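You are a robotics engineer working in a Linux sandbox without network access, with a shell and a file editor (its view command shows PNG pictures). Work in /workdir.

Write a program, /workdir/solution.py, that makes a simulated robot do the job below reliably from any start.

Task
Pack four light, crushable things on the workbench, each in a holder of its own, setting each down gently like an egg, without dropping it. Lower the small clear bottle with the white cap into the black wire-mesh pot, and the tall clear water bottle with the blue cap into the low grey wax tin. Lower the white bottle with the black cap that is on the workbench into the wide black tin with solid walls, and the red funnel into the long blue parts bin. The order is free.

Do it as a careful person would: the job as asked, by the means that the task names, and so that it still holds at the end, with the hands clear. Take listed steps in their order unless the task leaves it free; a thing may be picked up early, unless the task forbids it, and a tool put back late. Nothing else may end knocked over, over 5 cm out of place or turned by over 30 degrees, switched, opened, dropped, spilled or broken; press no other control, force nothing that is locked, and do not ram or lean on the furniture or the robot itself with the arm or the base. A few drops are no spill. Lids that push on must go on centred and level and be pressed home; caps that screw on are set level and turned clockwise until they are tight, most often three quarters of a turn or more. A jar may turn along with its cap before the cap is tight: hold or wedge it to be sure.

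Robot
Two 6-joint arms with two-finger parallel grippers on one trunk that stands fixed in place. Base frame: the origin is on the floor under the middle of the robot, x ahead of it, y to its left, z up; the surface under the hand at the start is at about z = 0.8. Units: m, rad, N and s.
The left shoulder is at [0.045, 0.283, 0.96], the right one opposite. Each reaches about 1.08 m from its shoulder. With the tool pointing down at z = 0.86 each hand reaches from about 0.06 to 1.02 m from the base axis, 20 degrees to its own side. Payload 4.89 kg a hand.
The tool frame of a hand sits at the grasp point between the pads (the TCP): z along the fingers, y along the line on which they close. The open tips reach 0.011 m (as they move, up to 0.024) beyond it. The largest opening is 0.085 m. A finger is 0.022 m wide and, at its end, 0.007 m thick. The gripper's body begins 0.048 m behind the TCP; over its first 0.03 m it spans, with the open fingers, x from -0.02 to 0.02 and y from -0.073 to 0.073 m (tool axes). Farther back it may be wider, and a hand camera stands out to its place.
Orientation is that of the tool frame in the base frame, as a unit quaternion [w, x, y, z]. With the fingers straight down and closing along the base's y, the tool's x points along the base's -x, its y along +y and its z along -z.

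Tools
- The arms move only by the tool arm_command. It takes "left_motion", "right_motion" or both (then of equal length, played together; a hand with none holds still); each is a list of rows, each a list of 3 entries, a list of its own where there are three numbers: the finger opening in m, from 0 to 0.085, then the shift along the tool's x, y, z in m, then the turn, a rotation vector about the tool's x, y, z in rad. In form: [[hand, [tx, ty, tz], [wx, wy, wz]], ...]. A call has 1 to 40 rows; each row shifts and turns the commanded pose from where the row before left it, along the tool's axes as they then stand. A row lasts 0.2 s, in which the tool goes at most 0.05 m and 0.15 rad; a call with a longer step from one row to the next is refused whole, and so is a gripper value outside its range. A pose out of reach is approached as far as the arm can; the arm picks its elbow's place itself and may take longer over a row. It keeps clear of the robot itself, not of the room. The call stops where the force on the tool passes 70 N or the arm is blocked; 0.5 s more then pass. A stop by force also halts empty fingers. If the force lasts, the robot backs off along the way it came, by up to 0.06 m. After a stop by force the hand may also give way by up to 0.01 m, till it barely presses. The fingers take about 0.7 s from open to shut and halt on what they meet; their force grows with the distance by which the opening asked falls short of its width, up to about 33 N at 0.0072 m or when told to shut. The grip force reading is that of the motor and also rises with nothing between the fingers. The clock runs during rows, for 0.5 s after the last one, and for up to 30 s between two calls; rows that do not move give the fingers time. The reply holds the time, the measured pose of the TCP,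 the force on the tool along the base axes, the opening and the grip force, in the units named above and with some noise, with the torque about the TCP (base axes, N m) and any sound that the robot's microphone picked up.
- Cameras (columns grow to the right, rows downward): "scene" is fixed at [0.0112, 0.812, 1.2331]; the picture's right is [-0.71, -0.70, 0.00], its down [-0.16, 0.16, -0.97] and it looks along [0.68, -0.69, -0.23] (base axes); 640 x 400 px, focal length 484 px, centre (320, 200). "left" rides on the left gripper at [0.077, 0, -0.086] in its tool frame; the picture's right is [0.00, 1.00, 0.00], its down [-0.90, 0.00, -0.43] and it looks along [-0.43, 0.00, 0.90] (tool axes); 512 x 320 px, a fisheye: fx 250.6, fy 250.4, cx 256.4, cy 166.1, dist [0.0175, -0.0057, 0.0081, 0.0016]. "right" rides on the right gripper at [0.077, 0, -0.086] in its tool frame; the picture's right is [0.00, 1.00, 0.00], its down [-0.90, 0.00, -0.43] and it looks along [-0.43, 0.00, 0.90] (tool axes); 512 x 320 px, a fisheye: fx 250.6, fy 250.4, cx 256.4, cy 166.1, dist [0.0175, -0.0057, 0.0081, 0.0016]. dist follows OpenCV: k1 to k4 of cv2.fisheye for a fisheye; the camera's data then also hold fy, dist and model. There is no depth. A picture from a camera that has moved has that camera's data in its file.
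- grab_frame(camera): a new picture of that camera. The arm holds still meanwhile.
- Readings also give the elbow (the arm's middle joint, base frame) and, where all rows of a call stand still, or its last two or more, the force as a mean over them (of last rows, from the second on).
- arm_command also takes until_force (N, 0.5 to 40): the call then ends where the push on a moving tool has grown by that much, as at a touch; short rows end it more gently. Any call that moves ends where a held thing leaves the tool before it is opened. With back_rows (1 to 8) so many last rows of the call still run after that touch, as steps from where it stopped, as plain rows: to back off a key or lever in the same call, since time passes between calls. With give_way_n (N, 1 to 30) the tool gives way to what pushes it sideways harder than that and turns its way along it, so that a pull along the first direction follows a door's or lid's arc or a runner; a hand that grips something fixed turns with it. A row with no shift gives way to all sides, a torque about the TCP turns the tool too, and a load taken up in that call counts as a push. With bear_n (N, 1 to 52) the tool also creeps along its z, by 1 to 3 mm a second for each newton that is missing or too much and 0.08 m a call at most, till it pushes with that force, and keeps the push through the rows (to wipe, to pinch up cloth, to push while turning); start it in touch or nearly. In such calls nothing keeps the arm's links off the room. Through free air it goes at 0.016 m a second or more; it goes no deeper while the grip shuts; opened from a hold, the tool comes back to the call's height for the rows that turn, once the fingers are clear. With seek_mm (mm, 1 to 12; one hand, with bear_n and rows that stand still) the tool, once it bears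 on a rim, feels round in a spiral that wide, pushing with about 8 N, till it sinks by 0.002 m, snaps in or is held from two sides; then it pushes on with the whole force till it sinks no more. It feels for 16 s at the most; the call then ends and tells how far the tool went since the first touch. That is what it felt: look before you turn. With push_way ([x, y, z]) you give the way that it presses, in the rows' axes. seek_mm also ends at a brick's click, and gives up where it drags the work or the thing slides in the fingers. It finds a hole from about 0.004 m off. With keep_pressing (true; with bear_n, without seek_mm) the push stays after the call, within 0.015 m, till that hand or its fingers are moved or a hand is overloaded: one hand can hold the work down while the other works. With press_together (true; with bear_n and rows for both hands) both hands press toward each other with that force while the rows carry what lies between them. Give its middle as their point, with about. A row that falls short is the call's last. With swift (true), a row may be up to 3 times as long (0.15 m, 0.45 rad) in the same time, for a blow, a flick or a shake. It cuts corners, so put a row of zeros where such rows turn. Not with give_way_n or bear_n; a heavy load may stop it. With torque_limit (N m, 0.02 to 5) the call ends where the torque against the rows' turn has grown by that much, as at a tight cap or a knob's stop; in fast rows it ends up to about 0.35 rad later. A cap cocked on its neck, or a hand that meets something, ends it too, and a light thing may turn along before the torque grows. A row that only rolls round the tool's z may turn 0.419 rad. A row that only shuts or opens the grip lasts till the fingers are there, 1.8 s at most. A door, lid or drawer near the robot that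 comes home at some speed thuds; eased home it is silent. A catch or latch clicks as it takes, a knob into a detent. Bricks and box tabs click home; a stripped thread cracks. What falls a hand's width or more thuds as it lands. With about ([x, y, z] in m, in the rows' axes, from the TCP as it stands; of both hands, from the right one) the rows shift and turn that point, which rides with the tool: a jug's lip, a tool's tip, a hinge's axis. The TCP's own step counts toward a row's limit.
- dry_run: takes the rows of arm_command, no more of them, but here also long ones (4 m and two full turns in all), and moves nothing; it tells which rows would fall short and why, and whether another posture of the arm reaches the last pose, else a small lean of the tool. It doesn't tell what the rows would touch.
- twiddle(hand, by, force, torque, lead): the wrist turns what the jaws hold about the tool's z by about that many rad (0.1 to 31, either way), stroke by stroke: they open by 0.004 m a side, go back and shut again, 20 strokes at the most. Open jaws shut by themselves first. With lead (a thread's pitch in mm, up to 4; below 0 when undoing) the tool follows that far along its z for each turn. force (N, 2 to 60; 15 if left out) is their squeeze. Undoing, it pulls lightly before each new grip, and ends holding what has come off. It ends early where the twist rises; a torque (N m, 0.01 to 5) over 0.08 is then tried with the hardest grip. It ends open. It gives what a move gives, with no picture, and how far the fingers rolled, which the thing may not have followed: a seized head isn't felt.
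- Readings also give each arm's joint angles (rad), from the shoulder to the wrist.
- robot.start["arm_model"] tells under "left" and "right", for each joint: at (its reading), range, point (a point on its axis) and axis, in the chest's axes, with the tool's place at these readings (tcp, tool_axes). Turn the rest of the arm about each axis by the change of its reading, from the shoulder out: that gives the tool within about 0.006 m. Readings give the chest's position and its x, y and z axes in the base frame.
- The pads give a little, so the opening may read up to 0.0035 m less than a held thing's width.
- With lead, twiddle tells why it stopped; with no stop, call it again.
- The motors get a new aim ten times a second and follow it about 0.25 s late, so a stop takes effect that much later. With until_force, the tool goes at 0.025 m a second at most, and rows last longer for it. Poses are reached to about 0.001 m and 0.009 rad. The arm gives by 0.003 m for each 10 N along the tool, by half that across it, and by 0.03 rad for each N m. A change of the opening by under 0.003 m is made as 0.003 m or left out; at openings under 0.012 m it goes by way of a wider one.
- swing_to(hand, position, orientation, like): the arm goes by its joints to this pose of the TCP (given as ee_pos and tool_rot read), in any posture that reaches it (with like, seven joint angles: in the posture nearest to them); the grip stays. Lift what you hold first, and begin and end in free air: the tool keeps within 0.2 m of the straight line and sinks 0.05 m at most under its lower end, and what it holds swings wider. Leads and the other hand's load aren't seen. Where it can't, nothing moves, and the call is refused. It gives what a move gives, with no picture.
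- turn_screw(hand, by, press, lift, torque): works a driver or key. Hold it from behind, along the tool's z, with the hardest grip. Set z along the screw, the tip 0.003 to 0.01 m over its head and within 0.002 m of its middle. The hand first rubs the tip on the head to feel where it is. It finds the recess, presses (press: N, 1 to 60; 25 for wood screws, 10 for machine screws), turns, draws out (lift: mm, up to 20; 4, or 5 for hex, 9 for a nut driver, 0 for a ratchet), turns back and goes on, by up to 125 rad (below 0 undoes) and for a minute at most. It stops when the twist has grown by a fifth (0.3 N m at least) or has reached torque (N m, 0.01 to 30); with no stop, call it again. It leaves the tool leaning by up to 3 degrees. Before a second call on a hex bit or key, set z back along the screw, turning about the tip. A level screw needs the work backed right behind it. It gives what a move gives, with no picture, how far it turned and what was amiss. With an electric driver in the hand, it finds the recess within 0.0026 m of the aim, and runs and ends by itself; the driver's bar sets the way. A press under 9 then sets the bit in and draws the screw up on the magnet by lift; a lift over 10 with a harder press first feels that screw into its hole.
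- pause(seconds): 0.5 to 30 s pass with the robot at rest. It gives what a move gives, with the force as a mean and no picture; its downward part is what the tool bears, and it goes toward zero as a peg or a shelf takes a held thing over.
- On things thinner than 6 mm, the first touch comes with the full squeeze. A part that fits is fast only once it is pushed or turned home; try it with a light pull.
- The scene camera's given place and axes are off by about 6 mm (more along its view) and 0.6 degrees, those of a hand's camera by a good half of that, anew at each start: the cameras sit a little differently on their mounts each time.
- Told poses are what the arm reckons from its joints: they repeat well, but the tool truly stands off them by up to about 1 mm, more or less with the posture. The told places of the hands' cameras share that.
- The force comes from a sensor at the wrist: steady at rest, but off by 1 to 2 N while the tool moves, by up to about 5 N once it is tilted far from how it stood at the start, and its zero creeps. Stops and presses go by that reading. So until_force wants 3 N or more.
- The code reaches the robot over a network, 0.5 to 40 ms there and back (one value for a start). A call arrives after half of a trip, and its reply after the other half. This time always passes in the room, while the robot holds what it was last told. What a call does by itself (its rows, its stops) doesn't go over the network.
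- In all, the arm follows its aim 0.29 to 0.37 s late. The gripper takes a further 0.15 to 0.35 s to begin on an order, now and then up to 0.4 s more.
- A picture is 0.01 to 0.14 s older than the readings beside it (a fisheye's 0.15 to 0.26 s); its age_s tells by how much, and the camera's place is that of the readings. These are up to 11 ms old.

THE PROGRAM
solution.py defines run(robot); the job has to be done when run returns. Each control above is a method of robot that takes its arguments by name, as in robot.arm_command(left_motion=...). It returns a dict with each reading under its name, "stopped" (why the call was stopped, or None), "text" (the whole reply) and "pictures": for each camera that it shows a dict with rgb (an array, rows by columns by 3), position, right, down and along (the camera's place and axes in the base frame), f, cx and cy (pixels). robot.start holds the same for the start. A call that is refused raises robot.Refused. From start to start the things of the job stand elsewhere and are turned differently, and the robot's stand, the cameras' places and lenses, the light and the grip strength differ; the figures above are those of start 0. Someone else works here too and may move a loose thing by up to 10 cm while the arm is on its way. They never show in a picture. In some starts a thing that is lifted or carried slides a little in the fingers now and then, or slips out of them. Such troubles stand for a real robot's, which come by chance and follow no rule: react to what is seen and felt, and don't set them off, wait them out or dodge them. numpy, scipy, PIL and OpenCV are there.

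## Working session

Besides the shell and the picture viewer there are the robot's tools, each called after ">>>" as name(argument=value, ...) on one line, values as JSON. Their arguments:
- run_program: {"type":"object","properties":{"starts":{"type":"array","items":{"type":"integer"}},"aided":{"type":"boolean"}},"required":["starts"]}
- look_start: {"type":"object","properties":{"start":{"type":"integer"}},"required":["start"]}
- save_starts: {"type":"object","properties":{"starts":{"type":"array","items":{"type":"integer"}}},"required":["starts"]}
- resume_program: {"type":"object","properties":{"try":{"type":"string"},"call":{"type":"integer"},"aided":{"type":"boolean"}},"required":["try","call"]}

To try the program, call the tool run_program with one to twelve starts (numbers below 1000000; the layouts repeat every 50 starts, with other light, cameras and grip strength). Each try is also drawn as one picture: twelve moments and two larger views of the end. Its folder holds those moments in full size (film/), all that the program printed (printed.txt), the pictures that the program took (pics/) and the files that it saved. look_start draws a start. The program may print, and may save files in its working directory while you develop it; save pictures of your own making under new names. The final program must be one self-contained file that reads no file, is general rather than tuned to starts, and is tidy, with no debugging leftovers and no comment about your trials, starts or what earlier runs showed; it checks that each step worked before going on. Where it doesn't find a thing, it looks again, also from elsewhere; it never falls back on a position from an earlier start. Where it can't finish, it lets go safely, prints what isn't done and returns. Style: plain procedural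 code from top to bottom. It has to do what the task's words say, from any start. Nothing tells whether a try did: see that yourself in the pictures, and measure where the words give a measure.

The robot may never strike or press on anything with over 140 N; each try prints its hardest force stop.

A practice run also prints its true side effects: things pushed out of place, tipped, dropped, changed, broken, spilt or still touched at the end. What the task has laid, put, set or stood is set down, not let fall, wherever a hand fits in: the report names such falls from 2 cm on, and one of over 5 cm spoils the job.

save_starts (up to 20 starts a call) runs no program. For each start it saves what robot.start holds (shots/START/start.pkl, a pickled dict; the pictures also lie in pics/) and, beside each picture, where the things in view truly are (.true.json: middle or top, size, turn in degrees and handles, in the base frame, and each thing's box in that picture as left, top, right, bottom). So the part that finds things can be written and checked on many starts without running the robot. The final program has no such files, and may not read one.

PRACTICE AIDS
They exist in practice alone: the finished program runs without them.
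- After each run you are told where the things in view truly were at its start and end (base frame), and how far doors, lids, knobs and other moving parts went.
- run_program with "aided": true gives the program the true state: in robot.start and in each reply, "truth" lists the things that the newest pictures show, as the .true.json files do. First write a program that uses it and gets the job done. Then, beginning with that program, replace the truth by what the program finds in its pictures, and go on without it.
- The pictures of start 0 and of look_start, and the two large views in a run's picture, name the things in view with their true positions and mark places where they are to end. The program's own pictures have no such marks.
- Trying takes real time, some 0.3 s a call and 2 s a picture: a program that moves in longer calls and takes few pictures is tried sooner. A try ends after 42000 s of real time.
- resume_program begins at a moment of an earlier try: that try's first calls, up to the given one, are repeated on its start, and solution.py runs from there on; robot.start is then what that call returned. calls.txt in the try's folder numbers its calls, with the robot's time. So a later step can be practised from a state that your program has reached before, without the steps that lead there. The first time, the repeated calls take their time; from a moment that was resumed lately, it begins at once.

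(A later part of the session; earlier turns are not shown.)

View /workdir/dev/m0.png

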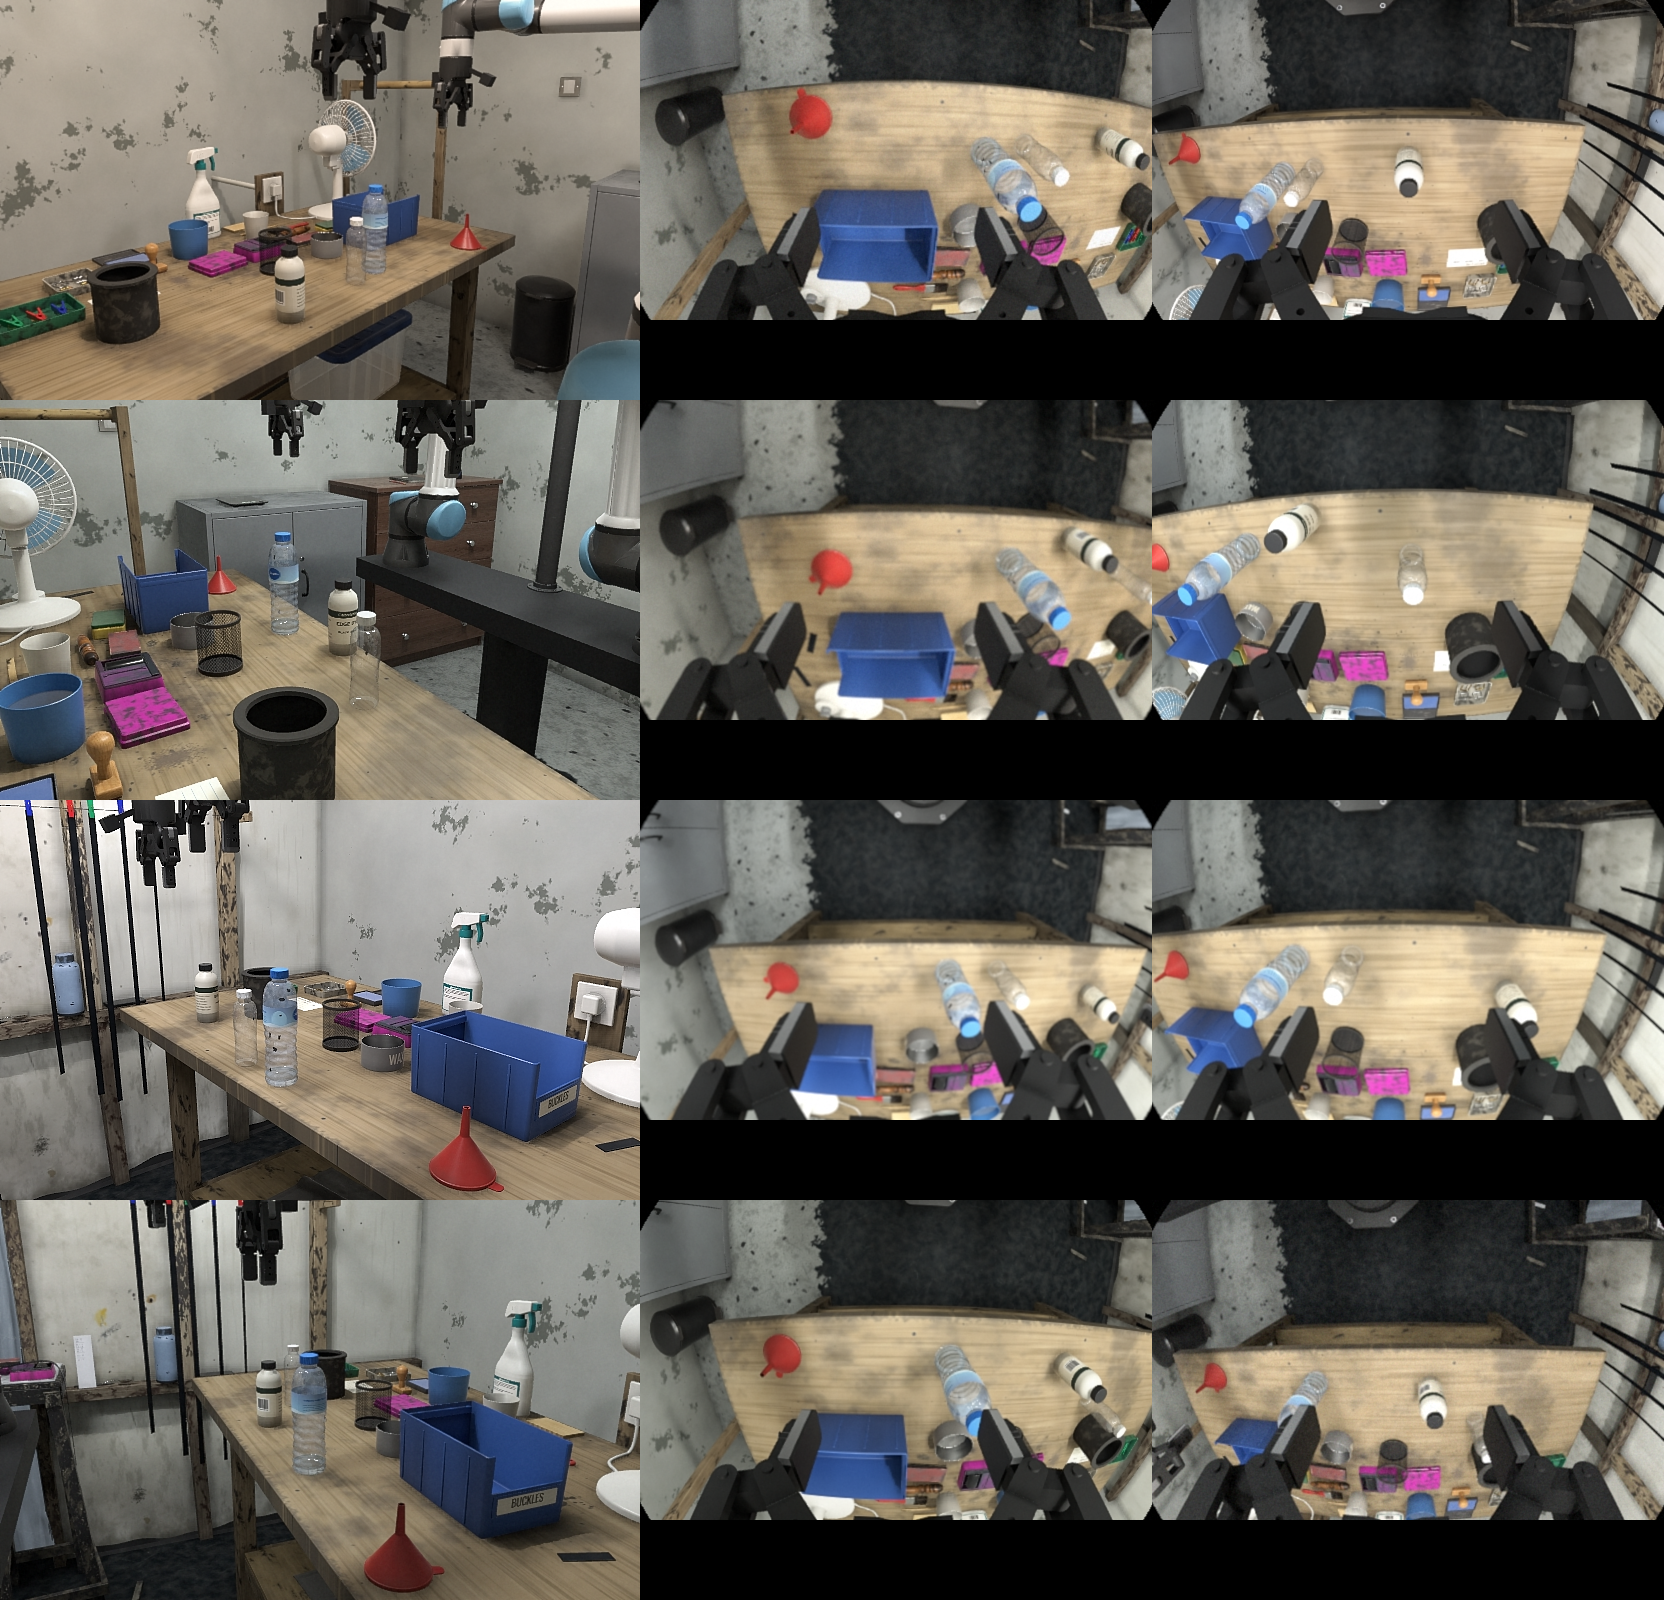

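```bash
cd /workdir; python3 -c "
from PIL import Image
W=Image.new('RGB',(1920,1200))
for i,s in enumerate([5,8,9,12,13,15,16,17,18]):
    W.paste(Image.open(f'shots/{s}/pics/000_scene.png'),(640*(i%3),400*(i//3)))
W.save(f'dev/m.png')
"
```

```text
(no output)
```

View /workdir/dev/m.png

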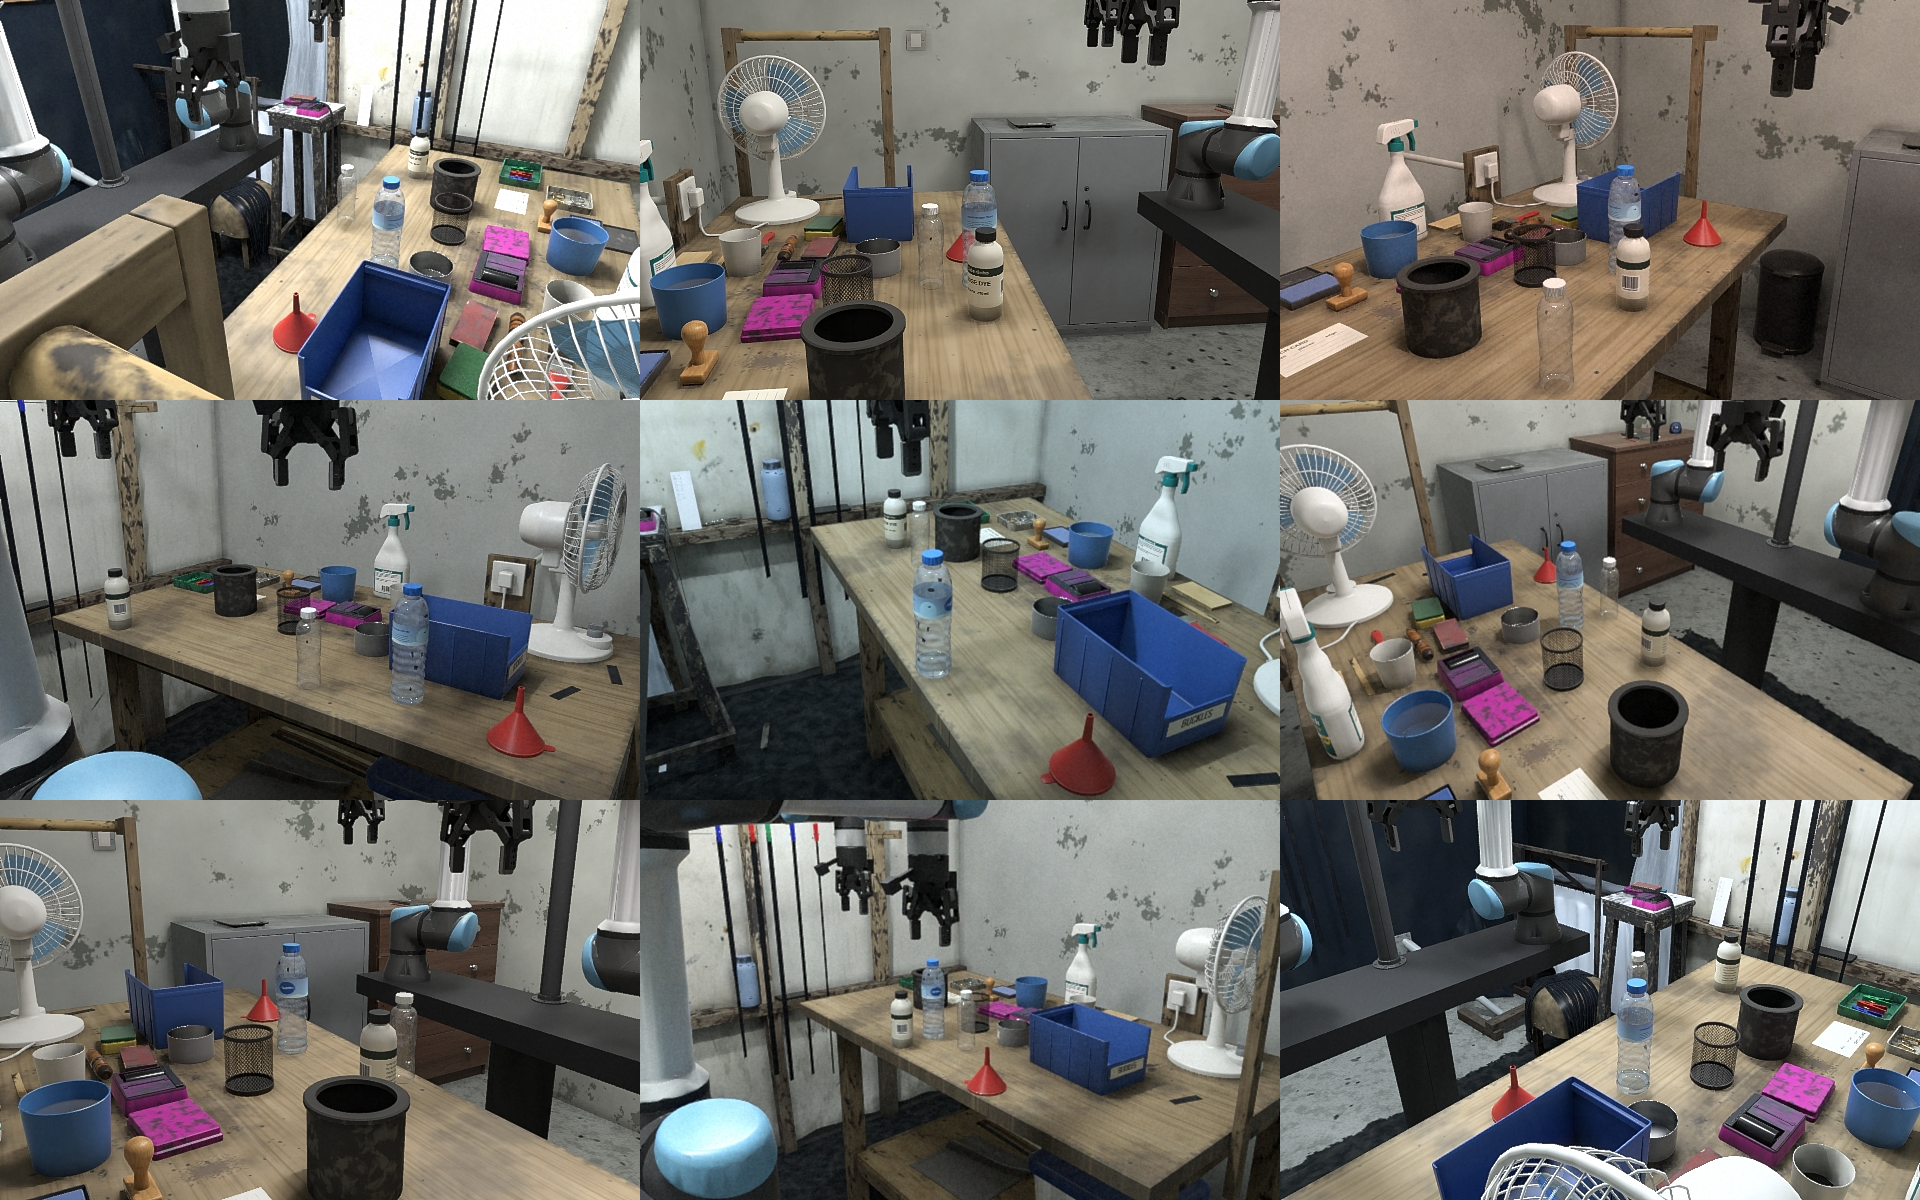

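```bash
cd /workdir; cat > dev/kin.py <<'E'
import numpy as np, pickle
from scipy.spatial.transform import Rotation as Rot
def fk(m,q):
    P=[np.array(p) for p in m['point']];A=[np.array(a) for a in m['axis']]
    R=np.eye(3);t=np.zeros(3);pts=[]
    for i in range(7):
        pts.append(R@P[i]+t)
        if np.linalg.norm(A[i])<.5: continue
        r=Rot.from_rotvec(A[i]/np.linalg.norm(A[i])*(q[i]-m['at'][i])).as_matrix()
        t=R@(P[i]-r@P[i])+t;R=R@r
    return R@np.array(m['tcp'])+t+[0,0,.96],R@np.array(m['tool_axes']).T,np.array(pts)+[0,0,.96]
if __name__=='__main__':
  for s in [0,1,5]:
    d=pickle.load(open(f'shots/{s}/start.pkl','rb'))
    for side in ['left','right']:
        m=d['arm_model'][side];P=np.array(m['point']);n=np.array(m['axis'][1]);f=np.cross(n,[0,0,1])
        Q=np.vstack([P,m['tcp']])-P[0]
        print(side,m['at'],np.round(np.c_[Q@f,Q@n,Q[:,2]],4).tolist(), np.arctan2(f[1],f[0]))
        L=np.c_[Q@f,Q[:,2]]
        print(np.linalg.norm(L[3]-L[1]),np.linalg.norm(L[4]-L[3]),np.linalg.norm(L[6]-L[5]), m['tool_axes'])
E
python3 dev/kin.py
```

```text
left [0.10908, -0.03962, 0.0, 1.38701, 1.34896, 1.57097, 0.10873] [[0.0, 0.0, 0.0], [0.0, -0.138, 0.0], [0.0, -0.138, 0.0], [-0.0168, -0.007, 0.4247], [0.3655, -0.007, 0.5115], [0.3655, -0.134, 0.5115], [0.4657, -0.134, 0.4116], [0.4659, -0.134, 0.2696]] -0.10911125186731131
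0.42503496164019683 0.39202916319931713 0.1414917797909012 [[-1.0, 0.0004, -0.0015], [0.0004, 1.0, 0.0001], [0.0015, 0.0001, -1.0]]
right [0.06458, 0.14242, 0.0, 1.38719, 1.52908, 1.57097, 0.0637] [[0.0, 0.0, 0.0], [0.0, 0.138, 0.0], [0.0, 0.138, 0.0], [0.0603, 0.007, 0.4207], [0.452, 0.0071, 0.4369], [0.452, 0.134, 0.4369], [0.5519, 0.134, 0.3368], [0.5519, 0.134, 0.1948]] 0.06454594874481168
0.42499629141614353 0.39204580878275136 0.1414238499184806 [[-1.0, -0.0009, 0.0003], [-0.0009, 1.0, -0.0002], [-0.0003, -0.0002, -1.0]]
left [0.01414, 0.0637, 0.0, 1.46276, 1.52769, 1.57062, 0.01431] [[0.0, 0.0, 0.0], [0.0, -0.138, 0.0], [0.0, -0.138, 0.0], [0.0271, -0.007, 0.4241], [0.4186, -0.007, 0.4415], [0.4187, -0.134, 0.4415], [0.5188, -0.134, 0.3416], [0.5189, -0.1341, 0.1996]] -0.014100475565137511
0.4249621373686395 0.39192483804239814 0.141428314140673 [[-1.0, -0.0002, -0.0012], [-0.0002, 1.0, -0.0002], [0.0012, -0.0002, -1.0]]
right [-0.01501, -0.03229, 0.0, 1.55893, 1.52594, 1.57115, -0.01588] [[0.0, 0.0, 0.0], [0.0, 0.138, 0.0], [0.0, 0.138, 0.0], [-0.0137, 0.007, 0.4248], [0.3779, 0.007, 0.442], [0.378, 0.1339, 0.442], [0.4779, 0.1339, 0.342], [0.4778, 0.1339, 0.1999]] -0.014900387315416874
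0.4250224570834347 0.3920247648625117 0.1413593989827687 [[-1.0, -0.0009, 0.0008], [-0.0009, 1.0, -0.0004], [-0.0008, -0.0004, -1.0]]
left [0.12427, -0.02723, 0.0, 1.39138, 1.36397, 1.5708, 0.12409] [[0.0, 0.0, 0.0], [0.0, -0.138, 0.0], [0.0, -0.138, 0.0], [-0.0115, -0.007, 0.4248], [0.3721, -0.007, 0.5053], [0.3721, -0.134, 0.5053], [0.4721, -0.134, 0.4053], [0.4721, -0.134, 0.2632]] -0.12431778478293658
0.4249564610803248 0.392025118984001 0.14140280297270486 [[-1.0, 0.0001, 0.0002], [0.0001, 1.0, 0.0], [-0.0002, 0.0, -1.0]]
right [0.16197, -0.00855, 0.0, 1.53606, 1.52804, 1.57045, 0.16197] [[0.0, 0.0, 0.0], [-0.0, 0.138, 0.0], [-0.0, 0.138, 0.0], [-0.0036, 0.007, 0.425], [0.388, 0.007, 0.4419], [0.388, 0.134, 0.4419], [0.4881, 0.134, 0.342], [0.4881, 0.134, 0.1999]] 0.1620086347977843
0.42501510675570686 0.3919954821086846 0.14143472030830478 [[-1.0, 0.0, -0.0004], [0.0, 1.0, 0.0003], [0.0004, 0.0003, -1.0]]
```

```bash
cd /workdir; cat > solution.py <<'E'
import numpy as np, pickle, os
from scipy.spatial.transform import Rotation as Rot
SIGN={'left':1,'right':-1}
def frame(h,t):
    z=np.array([np.sin(t)*np.cos(h),np.sin(t)*np.sin(h),-np.cos(t)])
    x=np.array([np.cos(t)*np.cos(h),np.cos(t)*np.sin(h),np.sin(t)])
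    return np.c_[x,np.cross(z,x),z]
S={}
LOG=[]
def meas(side):
    r=S['r'];q=r[side+'_tool_rot'];R=Rot.from_quat(q[1:]+q[:1]).as_matrix()
    j=r[side+'_joint angles'];s=SIGN[side]
    guess=s*(j[6]-np.pi-j[0])
    h=np.arctan2(R[0,1],-R[1,1]);h=guess+(h-guess+np.pi)%(2*np.pi)-np.pi
    t=np.arctan2(R[2,0],-R[2,2])
    return np.r_[r[side+'_ee_pos'],h,t],R
def go(robot,side,way,op,step=.04,turn=.13,still=0,tag='',**kw):
    cur,R=meas(side);p=cur[:3].copy();rows=[]
    for w in way:
        w=np.array(w,float)
        n=int(max(1,np.ceil(max(np.linalg.norm(w[:3]-cur[:3])/step,np.linalg.norm(w[3:]-cur[3:])/turn))))
        for i in range(1,n+1):
            v=cur+(w-cur)*i/n;R2=frame(*v[3:])
            rows.append([op,(R.T@(v[:3]-p)).tolist(),Rot.from_matrix(R.T@R2).as_rotvec().tolist()]);p=v[:3];R=R2
        cur=w
    rows+=[[op,[0,0,0],[0,0,0]]]*still
    for i in range(0,len(rows),40):
        r=S['r']=robot.arm_command(**{side+'_motion':rows[i:i+40]},**kw)
        if r['stopped']: break
    print(tag,side,'t',r['time'],'stop',r['stopped'],'err',np.round(meas(side)[0]-cur,4),'F',r[side+'_force'],'T',r[side+'_torque'],'op',op,r[side+'_opening'],r[side+'_grip_force'],list(r['pictures']),[ (k,r[k]) for k in r if k not in robot.start])
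    return r
def snap(robot,cam,tag):
    r=robot.grab_frame(camera=cam)
    LOG.append((tag,cam,r['pictures'][cam],r.get('truth'),{k:v for k,v in S['r'].items() if k not in('pictures','truth')}))
    for t in r.get('truth',[]): S['T'][t['name']]=t
    return r
def run(robot):
    print(os.getcwd(),os.path.exists('/workdir/dev'))
    S['r']=robot.start;S['T']={t['name']:t for t in robot.start['truth']};T=S['T']
    for side in SIGN:
        s=SIGN[side]
        go(robot,side,[[.6,s*.27,1.22,-s*.3,.44]],.085,tag='survey')
        r=snap(robot,side,'survey');print(r['text'],[k for k in r])
    for thing,holder,side,top,w,tilt in [('funnel','buckle bin','right',.894,.010,.3),('empty dye bottle','old dye tin','left',.945,.032,.44),('small bottle','pen pot','left',.952,.028,.44),('water bottle','wax tin','right',1.013,.032,.6)]:
        s=SIGN[side];x,y=T[thing]['centre'][:2]
        h=np.arctan2(y-s*.42,x-.06)-s*.15
        zt=top+(.002 if thing!='funnel' else -.003)
        go(robot,side,[[x,y,max(top+.12,1.08),h,tilt]],.085,tag='hover');snap(robot,side,'hover '+thing)
        x,y=T[thing]['centre'][:2]
        back=.012*np.tan(tilt)*np.array([np.cos(h),np.sin(h)]);x-=back[0];y-=back[1]
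        go(robot,side,[[x,y,top+.05,h,tilt]],.06,tag='near');snap(robot,side,'near '+thing)
        x,y=T[thing]['centre'][:2];x-=back[0];y-=back[1]
        go(robot,side,[[x,y,zt,h,tilt]],.06,step=.015,tag='down');snap(robot,side,'at '+thing)
        go(robot,side,[],w+.006,still=3,tag='close')
        go(robot,side,[],w+.002,still=3,tag='close')
        go(robot,side,[],w-.002,still=3,tag='close');op=w-.002
        snap(robot,side,'grip '+thing);snap(robot,'scene','grip '+thing)
        lift=.17 if thing!='funnel' else .15
        r=go(robot,side,[[x,y,zt+lift,h,tilt]],op,step=.02,still=3,tag='lift');snap(robot,side,'lift '+thing);print(T[thing])
        x,y=T[holder]['centre'][:2];h=np.arctan2(y-s*.42,x-.06)-s*.15
        back=.012*np.tan(tilt)*np.array([np.cos(h),np.sin(h)]);x-=back[0];y-=back[1]
        go(robot,side,[[x-.1*np.cos(h),y-.1*np.sin(h),zt+lift,h,tilt]],op,step=.02,tag='carry');snap(robot,side,'pre '+thing)
        x,y=T[holder]['centre'][:2];x-=back[0];y-=back[1]
        go(robot,side,[[x,y,zt+T[holder]['size'][2]+.025,h,tilt]],op,step=.02,tag='over');snap(robot,side,'over '+thing);print(T[thing])
        go(robot,side,[[x,y,zt+.02,h,tilt]],op,step=.005,until_force=4,tag='lower')
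        r=go(robot,side,[[x,y,zt-.01,h,tilt]],op,step=.001,until_force=3,tag='touch');print(r['text'])
        snap(robot,side,'set '+thing);print(T[thing])
        go(robot,side,[],w+.025,still=3,tag='open')
        go(robot,side,[[x,y,max(zt+.06,1.0),h,tilt]],w+.025,step=.02,tag='up');snap(robot,side,'after '+thing);print(T[thing])
        go(robot,side,[[x-.05,y,1.1,h,tilt],[.6,s*.27,1.22,-s*.3,.44]],.085,tag='survey');snap(robot,side,'survey')
    pickle.dump(LOG,open('log.pkl','wb'))
E
```

```text
(no output)
```

>>> run_program(starts=[0], aided=true)

```text
start 0: the program ran to its end; ended at 148 s after 104 calls; force stops 0; side effects: none; picture: runs/002_start0/film.png
truly, at the start (base frame, m): empty dye bottle middle [0.659, 0.232, 0.871], turned 57.0 degrees; old dye tin middle [0.844, 0.469, 0.856], turned -68.0 degrees; small bottle middle [0.683, 0.006, 0.874], turned 172.0 degrees; pen pot middle [0.875, 0.081, 0.849], turned 44.0 degrees; water bottle middle [0.698, -0.08, 0.905], turned 22.0 degrees; wax tin middle [0.867, -0.092, 0.825], turned 69.0 degrees; funnel middle [0.623, -0.418, 0.847], turned -164.0 degrees; buckle bin middle [0.86, -0.3, 0.862], turned 0.0 degrees; bottle cap middle [0.698, -0.08, 1.006], turned 22.0 degrees; dye bottle cap middle [0.659, 0.232, 0.938], turned 57.0 degrees; bottle cap middle [0.683, 0.006, 0.945], turned 172.0 degrees
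truly, at the end (base frame, m): empty dye bottle middle [0.846, 0.467, 0.875], turned 77.0 degrees; old dye tin middle [0.844, 0.469, 0.856], turned -68.0 degrees; small bottle middle [0.876, 0.08, 0.878], turned -177.0 degrees; pen pot middle [0.875, 0.081, 0.849], turned 44.0 degrees; water bottle middle [0.865, -0.093, 0.909], turned 16.0 degrees; wax tin middle [0.867, -0.092, 0.825], turned 70.0 degrees; funnel middle [0.86, -0.302, 0.851], turned -156.0 degrees; buckle bin middle [0.86, -0.3, 0.863], turned 0.0 degrees; bottle cap middle [0.865, -0.093, 1.01], turned 16.0 degrees; dye bottle cap middle [0.846, 0.467, 0.942], turned 77.0 degrees; bottle cap middle [0.876, 0.08, 0.949], turned -177.0 degrees
truly, parts that move: desk fan vanes turns from 0 (shut) to 180 (open) degrees: 0 at the start, 0 to 0 on the way, 0 at the end; roller box flap turns from 0 (shut) to 115 (open) degrees: -0 at the start, -0 to -0 on the way, -0 at the end; dye roller turns from 0 (shut) to 360 (open) degrees: -0 at the start, -0 to -0 on the way, -0 at the end; peg jaw turns from 0 (shut) to 27 (open) degrees: -0 at the start, -0 to -0 on the way, -0 at the end; peg jaw turns from 0 (shut) to 27 (open) degrees: -0 at the start, -0 to -0 on the way, -0 at the end; peg jaw turns from 0 (shut) to 27 (open) degrees: -0 at the start, -0 to -0 on the way, -0 at the end
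ints allow a turn about the tool's z of", [0.175, -5.76])]
touch right t 142.0 stop stopped in row 19 (right hand): the force on the tool changed by as much as was asked; the commanded pose now lies on the row's line, as far along as the tool got err [-0.0015 -0.0003  0.0141 -0.0002  0.0017] F [0.0, 0.1, 0.2] T [0.01, -0.1, 0.03] op 0.03 0.0319 9.1 [] [("right joints allow a turn about the tool's z of", [0.175, -5.76]), ('stopped in row 19 (right hand)', "the force on the tool changed by as much as was asked; the commanded pose now lies on the row's line, as far along as the tool got")]
time: 142.0
left_ee_pos: [0.6023, 0.2705, 1.2218]
left_tool_rot: [0.033, 0.965, -0.149, 0.213]
left_force: [0.6, 0.4, -0.4]
left_torque: [-0.09, 0.04, -0.01]
left_opening: 0.0851
left_grip_force: 0.0
left_joint angles: [-0.035, -0.099, 0.0, 1.623, 1.937, 1.429, 2.831]
left_elbow: [0.0181, 0.412, 1.3832]
right_ee_pos: [0.8584, -0.0965, 1.0191]
right_tool_rot: [-0.081, 0.921, 0.252, 0.285]
right_force: [0.0, 0.1, 0.2]
right_torque: [0.01, -0.1, 0.03]
right_opening: 0.0319
right_grip_force: 9.1
right_joint angles: [0.169, 0.658, 0.0, 1.255, 2.484, 1.365, 2.838]
right_elbow: [0.315, -0.3691, 1.296]
right joints allow a turn about the tool's z of: [0.175, -5.76]
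chest position: [-0.0, 0.0, 0.9599]
chest axes: [[1.0, 0.0, 0.0], [0.0, 1.0, 0.0], [0.0, 0.0, 1.0]]
stopped in row 19 (right hand): the force on the tool changed by as much as was asked; the commanded pose now lies on the row's line, as far along as the tool got
{'name': 'water bottle', 'centre': [0.865, -0.093, 0.909], 'size': [0.061, 0.059, 0.21], 'yaw': 16.0, 'tilt': 0, 'foot_top_z': [0.804, 1.014]}
open right t 144.0 stop None err [0. 0. 0. 0. 0.] F [0.0, -0.1, -0.5] T [0.02, -0.11, 0.04] op 0.057 0.0578 0.1 [] [('left_mean force', [0.67, 0.52, -0.25]), ('right_mean force', [-0.05, -0.17, -0.25]), ("right joints allow a turn about the tool's z of", [0.175, -5.76])]
up right t 145.3 stop None err [-0.0005  0.0005 -0.0001 -0.0009  0.0032] F [0.0, 0.0, -0.9] T [0.03, -0.11, 0.02] op 0.057 0.0578 0.0 [] [("right joints allow a turn about the tool's z of", [0.175, -5.76])]
{'name': 'water bottle', 'centre': [0.865, -0.093, 0.909], 'size': [0.061, 0.059, 0.21], 'yaw': 16.0, 'tilt': 0, 'foot_top_z': [0.804, 1.014]}
survey right t 148.1 stop None err [ 0.0003  0.0008  0.0014 -0.0004 -0.0001] F [-0.5, 0.2, -0.5] T [-0.02, -0.12, 0.0] op 0.085 0.0851 0.1 [] [("right joints allow a turn about the tool's z of", [0.175, -5.76])]
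```

```bash
cd /workdir; ls runs/002_start0 runs/002_start0/pics | head -30; grep -E "^(hover|near|down|close|lift|carry|over|lower|touch|/|\{)" runs/002_start0/printed.txt | sed -e 's/\[\] .*//' -e 's/the force on the tool.*tool got//' -e "s/'size[^]]*], //" | cut -c1-200
```

```text
runs/002_start0:
calls.txt
film
film.png
log.pkl
pics
printed.txt
solution.py

runs/002_start0/pics:
000_left.json
000_left.png
000_right.json
000_right.png
000_scene.json
000_scene.png
003_left.json
003_left.png
006_right.json
006_right.png
008_right.json
008_right.png
010_right.json
010_right.png
013_right.json
013_right.png
018_right.json
018_right.png
019_scene.json
019_scene.png
/workdir/runs/002_start0 True
hover right t 12.7 stop None err [-0.0002  0.     -0.0004  0.0005 -0.0019] F [-0.2, 0.2, 0.0] T [-0.07, -0.05, 0.02] op 0.085 0.0851 0.1 
near right t 14.2 stop None err [-0.0001  0.0006  0.0004  0.0005 -0.0019] F [-0.2, 0.3, 0.0] T [-0.05, -0.06, 0.0] op 0.06 0.0604 0.0 
down right t 15.8 stop None err [ 0.001  -0.0003  0.0001  0.0005 -0.0019] F [-0.3, 0.4, 0.1] T [-0.07, -0.05, 0.03] op 0.06 0.0604 0.1 
close right t 17.9 stop None err [-0.0002  0.0001  0.      0.0019  0.0019] F [-0.4, 0.2, -0.1] T [-0.03, -0.08, 0.04] op 0.016 0.016 0.1 
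close right t 19.5 stop None err [0. 0. 0. 0. 0.] F [-0.2, -0.1, 0.1] T [0.0, -0.05, 0.06] op 0.012 0.0129 1.9 
close right t 21.2 stop None err [0. 0. 0. 0. 0.] F [-0.2, -0.2, 0.0] T [0.0, -0.06, 0.07] op 0.008 0.0129 17.7 
lift right t 24.2 stop None err [ 0.0001 -0.      0.     -0.0081  0.0018] F [-0.4, 0.3, -0.5] T [-0.06, -0.08, 0.0] op 0.008 0.0129 17.3 
{'name': 'funnel', 'centre': [0.623, -0.42, 0.997], 'yaw': -164.0, 'tilt': 0, 'foot_top_z': [0.95, 1.044]}
carry right t 26.8 stop None err [-0.0009  0.0005 -0.0001 -0.001   0.0039] F [-0.6, 0.2, -0.2] T [-0.04, -0.12, 0.0] op 0.008 0.0129 17.8 
over right t 28.7 stop None err [ 0.0002  0.0001 -0.0004  0.0084  0.0013] F [-0.9, -0.1, -0.3] T [-0.02, -0.17, 0.0] op 0.008 0.0129 16.9 
{'name': 'funnel', 'centre': [0.86, -0.302, 0.996], 'yaw': -155.0, 'tilt': 0, 'foot_top_z': [0.949, 1.044]}
lower right t 34.7 stop None err [-0.0001 -0.     -0.0011 -0.001   0.0039] F [-0.1, -0.2, -0.4] T [0.02, -0.06, 0.03] op 0.008 0.0129 17.7 
touch right t 38.6 stop stopped in row 17 (right hand):  err [ 0.0001 -0.0003  0.014  -0.0062  0.0007] F [0.0, 0.2, 0.3] T [-0.03, -0.07, 0.02] op 0.008 0.0129 18.0 
{'name': 'funnel', 'centre': [0.86, -0.302, 0.851], 'yaw': -156.0, 'tilt': 0, 'foot_top_z': [0.804, 0.898]}
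{'name': 'funnel', 'centre': [0.86, -0.302, 0.851], 'yaw': -156.0, 'tilt': 0, 'foot_top_z': [0.804, 0.898]}
hover left t 46.9 stop None err [ 0.     -0.0002  0.0004 -0.0002 -0.0037] F [0.3, 0.6, 0.0] T [-0.12, 0.0, -0.04] op 0.085 0.0851 0.0 
near left t 48.2 stop None err [-0.0003 -0.0003 -0.0001 -0.0008  0.0029] F [0.3, 0.7, -0.5] T [-0.13, -0.04, -0.03] op 0.06 0.0604 0.1 
down left t 49.8 stop None err [-0.      0.0006 -0.0004 -0.0008  0.0029] F [0.4, 0.1, -0.2] T [-0.04, 0.01, 0.0] op 0.06 0.0604 0.1 
close left t 51.5 stop None err [0. 0. 0. 0. 0.] F [0.2, 0.2, 0.0] T [-0.05, -0.02, 0.0] op 0.038 0.0384 0.1 
close left t 53.6 stop stopped in row 3 (left hand): the held thing left the tool; the commanded pose is now the measured one err [ 0.0003 -0.0003  0.0005  0.0006 -0.0066] F [0.5, 0.5, 1.0] T [-0.12, 
close left t 55.5 stop None err [-0.0002 -0.0002  0.001   0.0001  0.0019] F [-0.5, 0.8, 2.5] T [-0.16, 0.0, -0.04] op 0.03 0.0327 17.1 
lift left t 58.7 stop None err [ 0.0007  0.0004 -0.0013 -0.0002 -0.0037] F [0.5, 0.6, -0.9] T [-0.12, 0.02, -0.05] op 0.03 0.0327 18.8 
{'name': 'empty dye bottle', 'centre': [0.661, 0.231, 1.039], 'yaw': 56.0, 'tilt': 0, 'foot_top_z': [0.967, 1.11]}
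carry left t 62.1 stop None err [-0.0003 -0.0002 -0.0004 -0.0031  0.002 ] F [0.3, 0.1, -0.5] T [-0.05, 0.0, 0.01] op 0.03 0.0327 19.4 
over left t 64.0 stop None err [ 0.0009  0.0001  0.0001 -0.0031  0.002 ] F [-0.3, 0.6, -0.6] T [-0.11, -0.07, 0.01] op 0.03 0.0327 19.4 
{'name': 'empty dye bottle', 'centre': [0.847, 0.468, 1.007], 'yaw': 77.0, 'tilt': 1, 'foot_top_z': [0.936, 1.078]}
lower left t 69.6 stop None err [-0.0002 -0.0002  0.0001  0.0064 -0.0041] F [0.2, 0.4, -0.2] T [-0.07, -0.01, 0.01] op 0.03 0.0327 19.2 
touch left t 73.9 stop stopped in row 19 (left hand):  err [ 0.0001 -0.0002  0.0152  0.0071  0.002 ] F [0.0, 0.5, 0.8] T [-0.07, -0.03, 0.0] op 0.03 0.0327 20.0 
{'name': 'empty dye bottle', 'centre': [0.845, 0.468, 0.875], 'yaw': 77.0, 'tilt': 1, 'foot_top_z': [0.804, 0.947]}
{'name': 'empty dye bottle', 'centre': [0.846, 0.467, 0.875], 'yaw': 77.0, 'tilt': 0, 'foot_top_z': [0.804, 0.946]}
hover left t 83.2 stop None err [-0.0001 -0.0001  0.0002  0.0017  0.004 ] F [0.3, 0.8, -0.3] T [-0.14, 0.0, -0.05] op 0.085 0.0851 0.0 
near left t 86.0 stop None err [-0.0002 -0.0001  0.0002  0.0012 -0.006 ] F [1.0, 0.7, -0.3] T [-0.15, 0.09, -0.09] op 0.06 0.0604 0.0 
down left t 87.6 stop None err [-0.0002 -0.0003  0.0002 -0.0063  0.0037] F [0.7, 0.5, 0.0] T [-0.1, 0.05, -0.05] op 0.06 0.0604 0.1 
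close left t 89.4 stop None err [ 0.      0.0001 -0.0005 -0.0004  0.0007] F [0.6, 0.7, 0.0] T [-0.11, 0.05, -0.06] op 0.034 0.0346 0.1 
close left t 90.9 stop None err [ 0.      0.      0.0001  0.0004 -0.0007] F [0.4, 1.0, 0.2] T [-0.15, -0.01, -0.06] op 0.03 0.0304 0.4 
close left t 92.6 stop None err [-0.0002  0.      0.0004 -0.0014 -0.0009] F [0.5, 1.1, 2.4] T [-0.2, 0.04, -0.08] op 0.026000000000000002 0.0289 9.3 
lift left t 95.8 stop None err [ 0.0011 -0.0007 -0.0008 -0.0015 -0.0047] F [0.8, 1.0, -0.9] T [-0.2, 0.03, -0.09] op 0.026000000000000002 0.0289 8.7 
{'name': 'small bottle', 'centre': [0.683, 0.005, 1.043], 'yaw': 171.0, 'tilt': 1, 'foot_top_z': [0.968, 1.118]}
carry left t 98.4 stop None err [-0.0006  0.0012  0.0003 -0.002   0.0002] F [0.7, 1.0, -0.3] T [-0.17, 0.04, -0.08] op 0.026000000000000002 0.0289 8.7 
over left t 100.3 stop None err [ 0.0004 -0.0002 -0.0004  0.0064 -0.0021] F [0.4, 0.5, -0.1] T [-0.11, 0.02, -0.03] op 0.026000000000000002 0.0289 8.9 
{'name': 'small bottle', 'centre': [0.875, 0.08, 0.996], 'yaw': -177.0, 'tilt': 1, 'foot_top_z': [0.922, 1.071]}
lower left t 105.3 stop None err [0.0011 0.0002 0.0007 0.0013 0.0007] F [0.2, 0.7, -0.2] T [-0.12, 0.0, -0.04] op 0.026000000000000002 0.0289 9.1 
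touch left t 109.8 stop stopped in row 20 (left hand):  err [0.0009 0.0003 0.0145 0.0013 0.0007] F [0.5, 0.9, 0.7] T [-0.15, 0.05, -0.05] op 0.026000000000000002 0.0289 8.9 
{'name': 'small bottle', 'centre': [0.876, 0.08, 0.879], 'yaw': -177.0, 'tilt': 0, 'foot_top_z': [0.804, 0.953]}
{'name': 'small bottle', 'centre': [0.876, 0.08, 0.878], 'yaw': -177.0, 'tilt': 0, 'foot_top_z': [0.804, 0.953]}
hover right t 117.9 stop None err [ 0.0002 -0.0001 -0.0004 -0.0021 -0.0045] F [0.1, -0.1, -0.7] T [0.06, -0.12, 0.05] op 0.085 0.0851 0.0 
near right t 119.8 stop None err [-0.0002 -0.0004  0.0006  0.0021  0.0037] F [0.0, 0.2, -0.6] T [0.01, -0.1, 0.02] op 0.06 0.0604 0.0 
down right t 121.3 stop None err [ 0.0002  0.0004 -0.0001  0.0021  0.0037] F [-0.2, 0.1, -0.5] T [0.02, -0.11, 0.04] op 0.06 0.0604 0.0 
close right t 123.1 stop None err [ 0.     -0.0001  0.      0.      0.    ] F [-0.1, 0.0, -0.5] T [0.03, -0.11, 0.05] op 0.038 0.0384 0.1 
close right t 124.8 stop None err [0. 0. 0. 0. 0.] F [-0.2, 0.2, -0.4] T [-0.01, -0.11, 0.03] op 0.034 0.0346 0.1 
close right t 127.2 stop None err [-0.0001  0.      0.0003  0.      0.    ] F [-0.6, 0.1, -0.4] T [0.01, -0.16, 0.01] op 0.03 0.0319 8.9 
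lift right t 130.4 stop None err [ 0.0006  0.0006  0.0001  0.0009 -0.0035] F [-0.2, -0.1, -1.4] T [0.04, -0.15, 0.02] op 0.03 0.0319 8.1 
{'name': 'water bottle', 'centre': [0.698, -0.081, 1.075], 'yaw': 22.0, 'tilt': 1, 'foot_top_z': [0.969, 1.18]}
carry right t 132.4 stop None err [-0.0004 -0.0006 -0.0009 -0.0055  0.0005] F [-0.7, 0.6, -1.1] T [-0.05, -0.16, -0.05] op 0.03 0.0319 8.8 
over right t 134.5 stop None err [ 0.0007  0.0007  0.0006  0.0044 -0.0014] F [-0.6, 0.1, -1.3] T [0.02, -0.16, 0.02] op 0.03 0.0319 9.2 
{'name': 'water bottle', 'centre': [0.868, -0.093, 0.98], 'yaw': 16.0, 'tilt': 0, 'foot_top_z': [0.875, 1.086]}
lower right t 137.7 stop None err [-0.0002  0.0003 -0.0003 -0.0002  0.0017] F [0.0, -0.1, -1.1] T [0.04, -0.08, 0.04] op 0.03 0.0319 8.9 
touch right t 142.0 stop stopped in row 19 (right hand):  err [-0.0015 -0.0003  0.0141 -0.0002  0.0017] F [0.0, 0.1, 0.2] T [0.01, -0.1, 0.03] op 0.03 0.0319 9.1 
{'name': 'water bottle', 'centre': [0.865, -0.093, 0.909], 'yaw': 16.0, 'tilt': 0, 'foot_top_z': [0.804, 1.014]}
{'name': 'water bottle', 'centre': [0.865, -0.093, 0.909], 'yaw': 16.0, 'tilt': 0, 'foot_top_z': [0.804, 1.014]}
```

View /workdir/runs/002_start0/film.png

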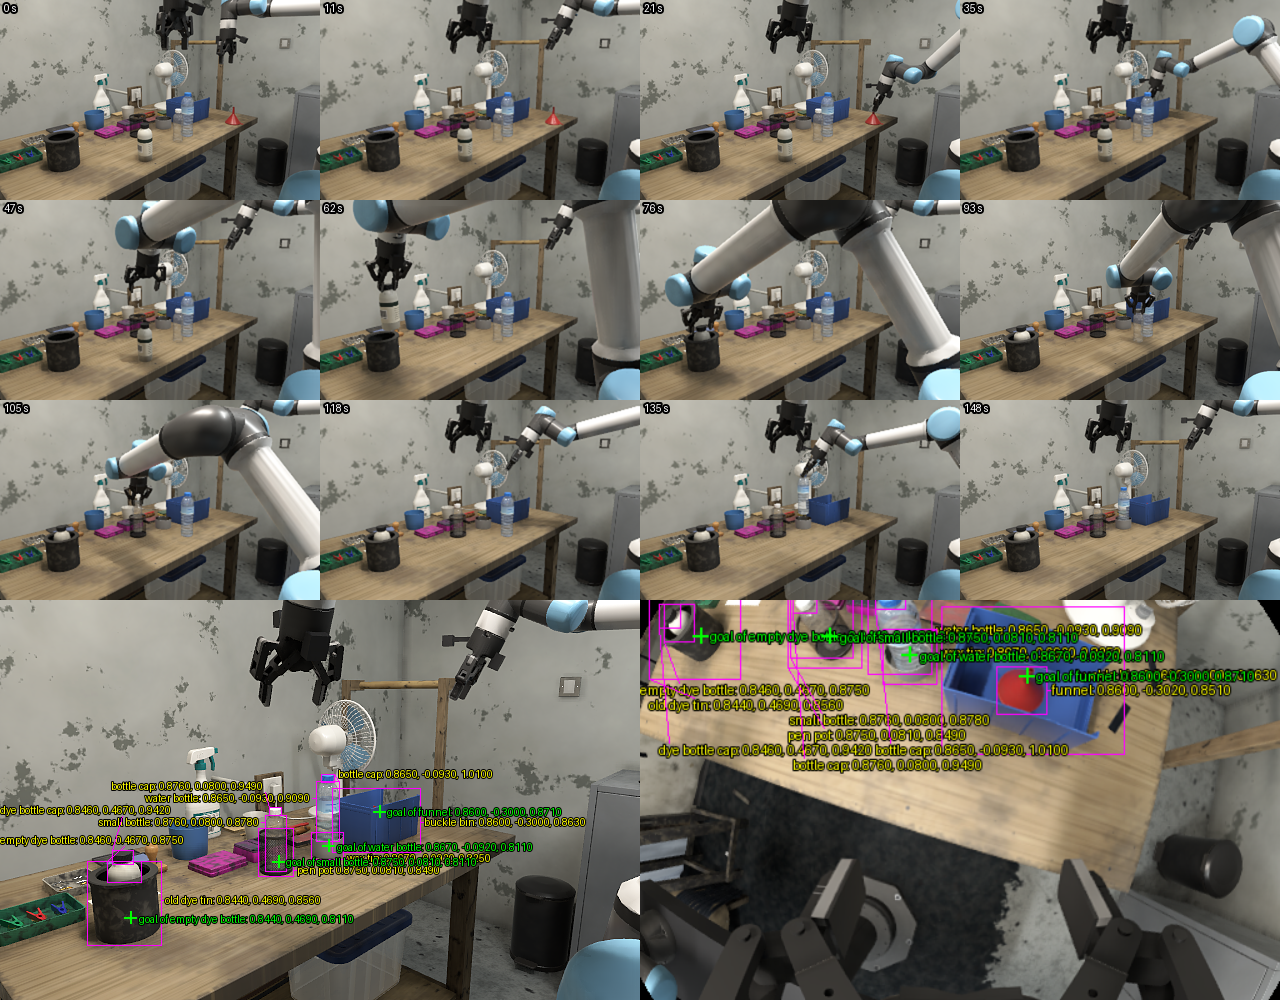

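```bash
cd /workdir; cat > dev/sheet.py <<'E'
import pickle,sys,cv2,numpy as np
def sheet(ims,path,cols=4,scale=1.):
    h=max(i.shape[0] for i in ims);w=max(i.shape[1] for i in ims)
    W=np.zeros((h*((len(ims)+cols-1)//cols),w*cols,3),np.uint8)
    for k,i in enumerate(ims): W[k//cols*h:k//cols*h+i.shape[0],k%cols*w:k%cols*w+i.shape[1]]=i
    if scale!=1: W=cv2.resize(W,None,fx=scale,fy=scale,interpolation=cv2.INTER_AREA if scale<1 else cv2.INTER_CUBIC)
    cv2.imwrite(path,W[...,::-1])
def label(im,t):
    im=np.ascontiguousarray(im.copy());cv2.putText(im,t,(4,im.shape[0]-6),0,.5,(255,255,0),1);return im
if __name__=='__main__':
    L=pickle.load(open(sys.argv[1],'rb'))
    sheet([label(l[2]['rgb'],l[0]) for l in L if l[1]!='scene' and l[0].split()[0] in sys.argv[2:]],'dev/m.png',len(sys.argv)-2,.8)
E
python3 dev/sheet.py runs/002_start0/log.pkl hover near pre over after
```

```text
(no output)
```

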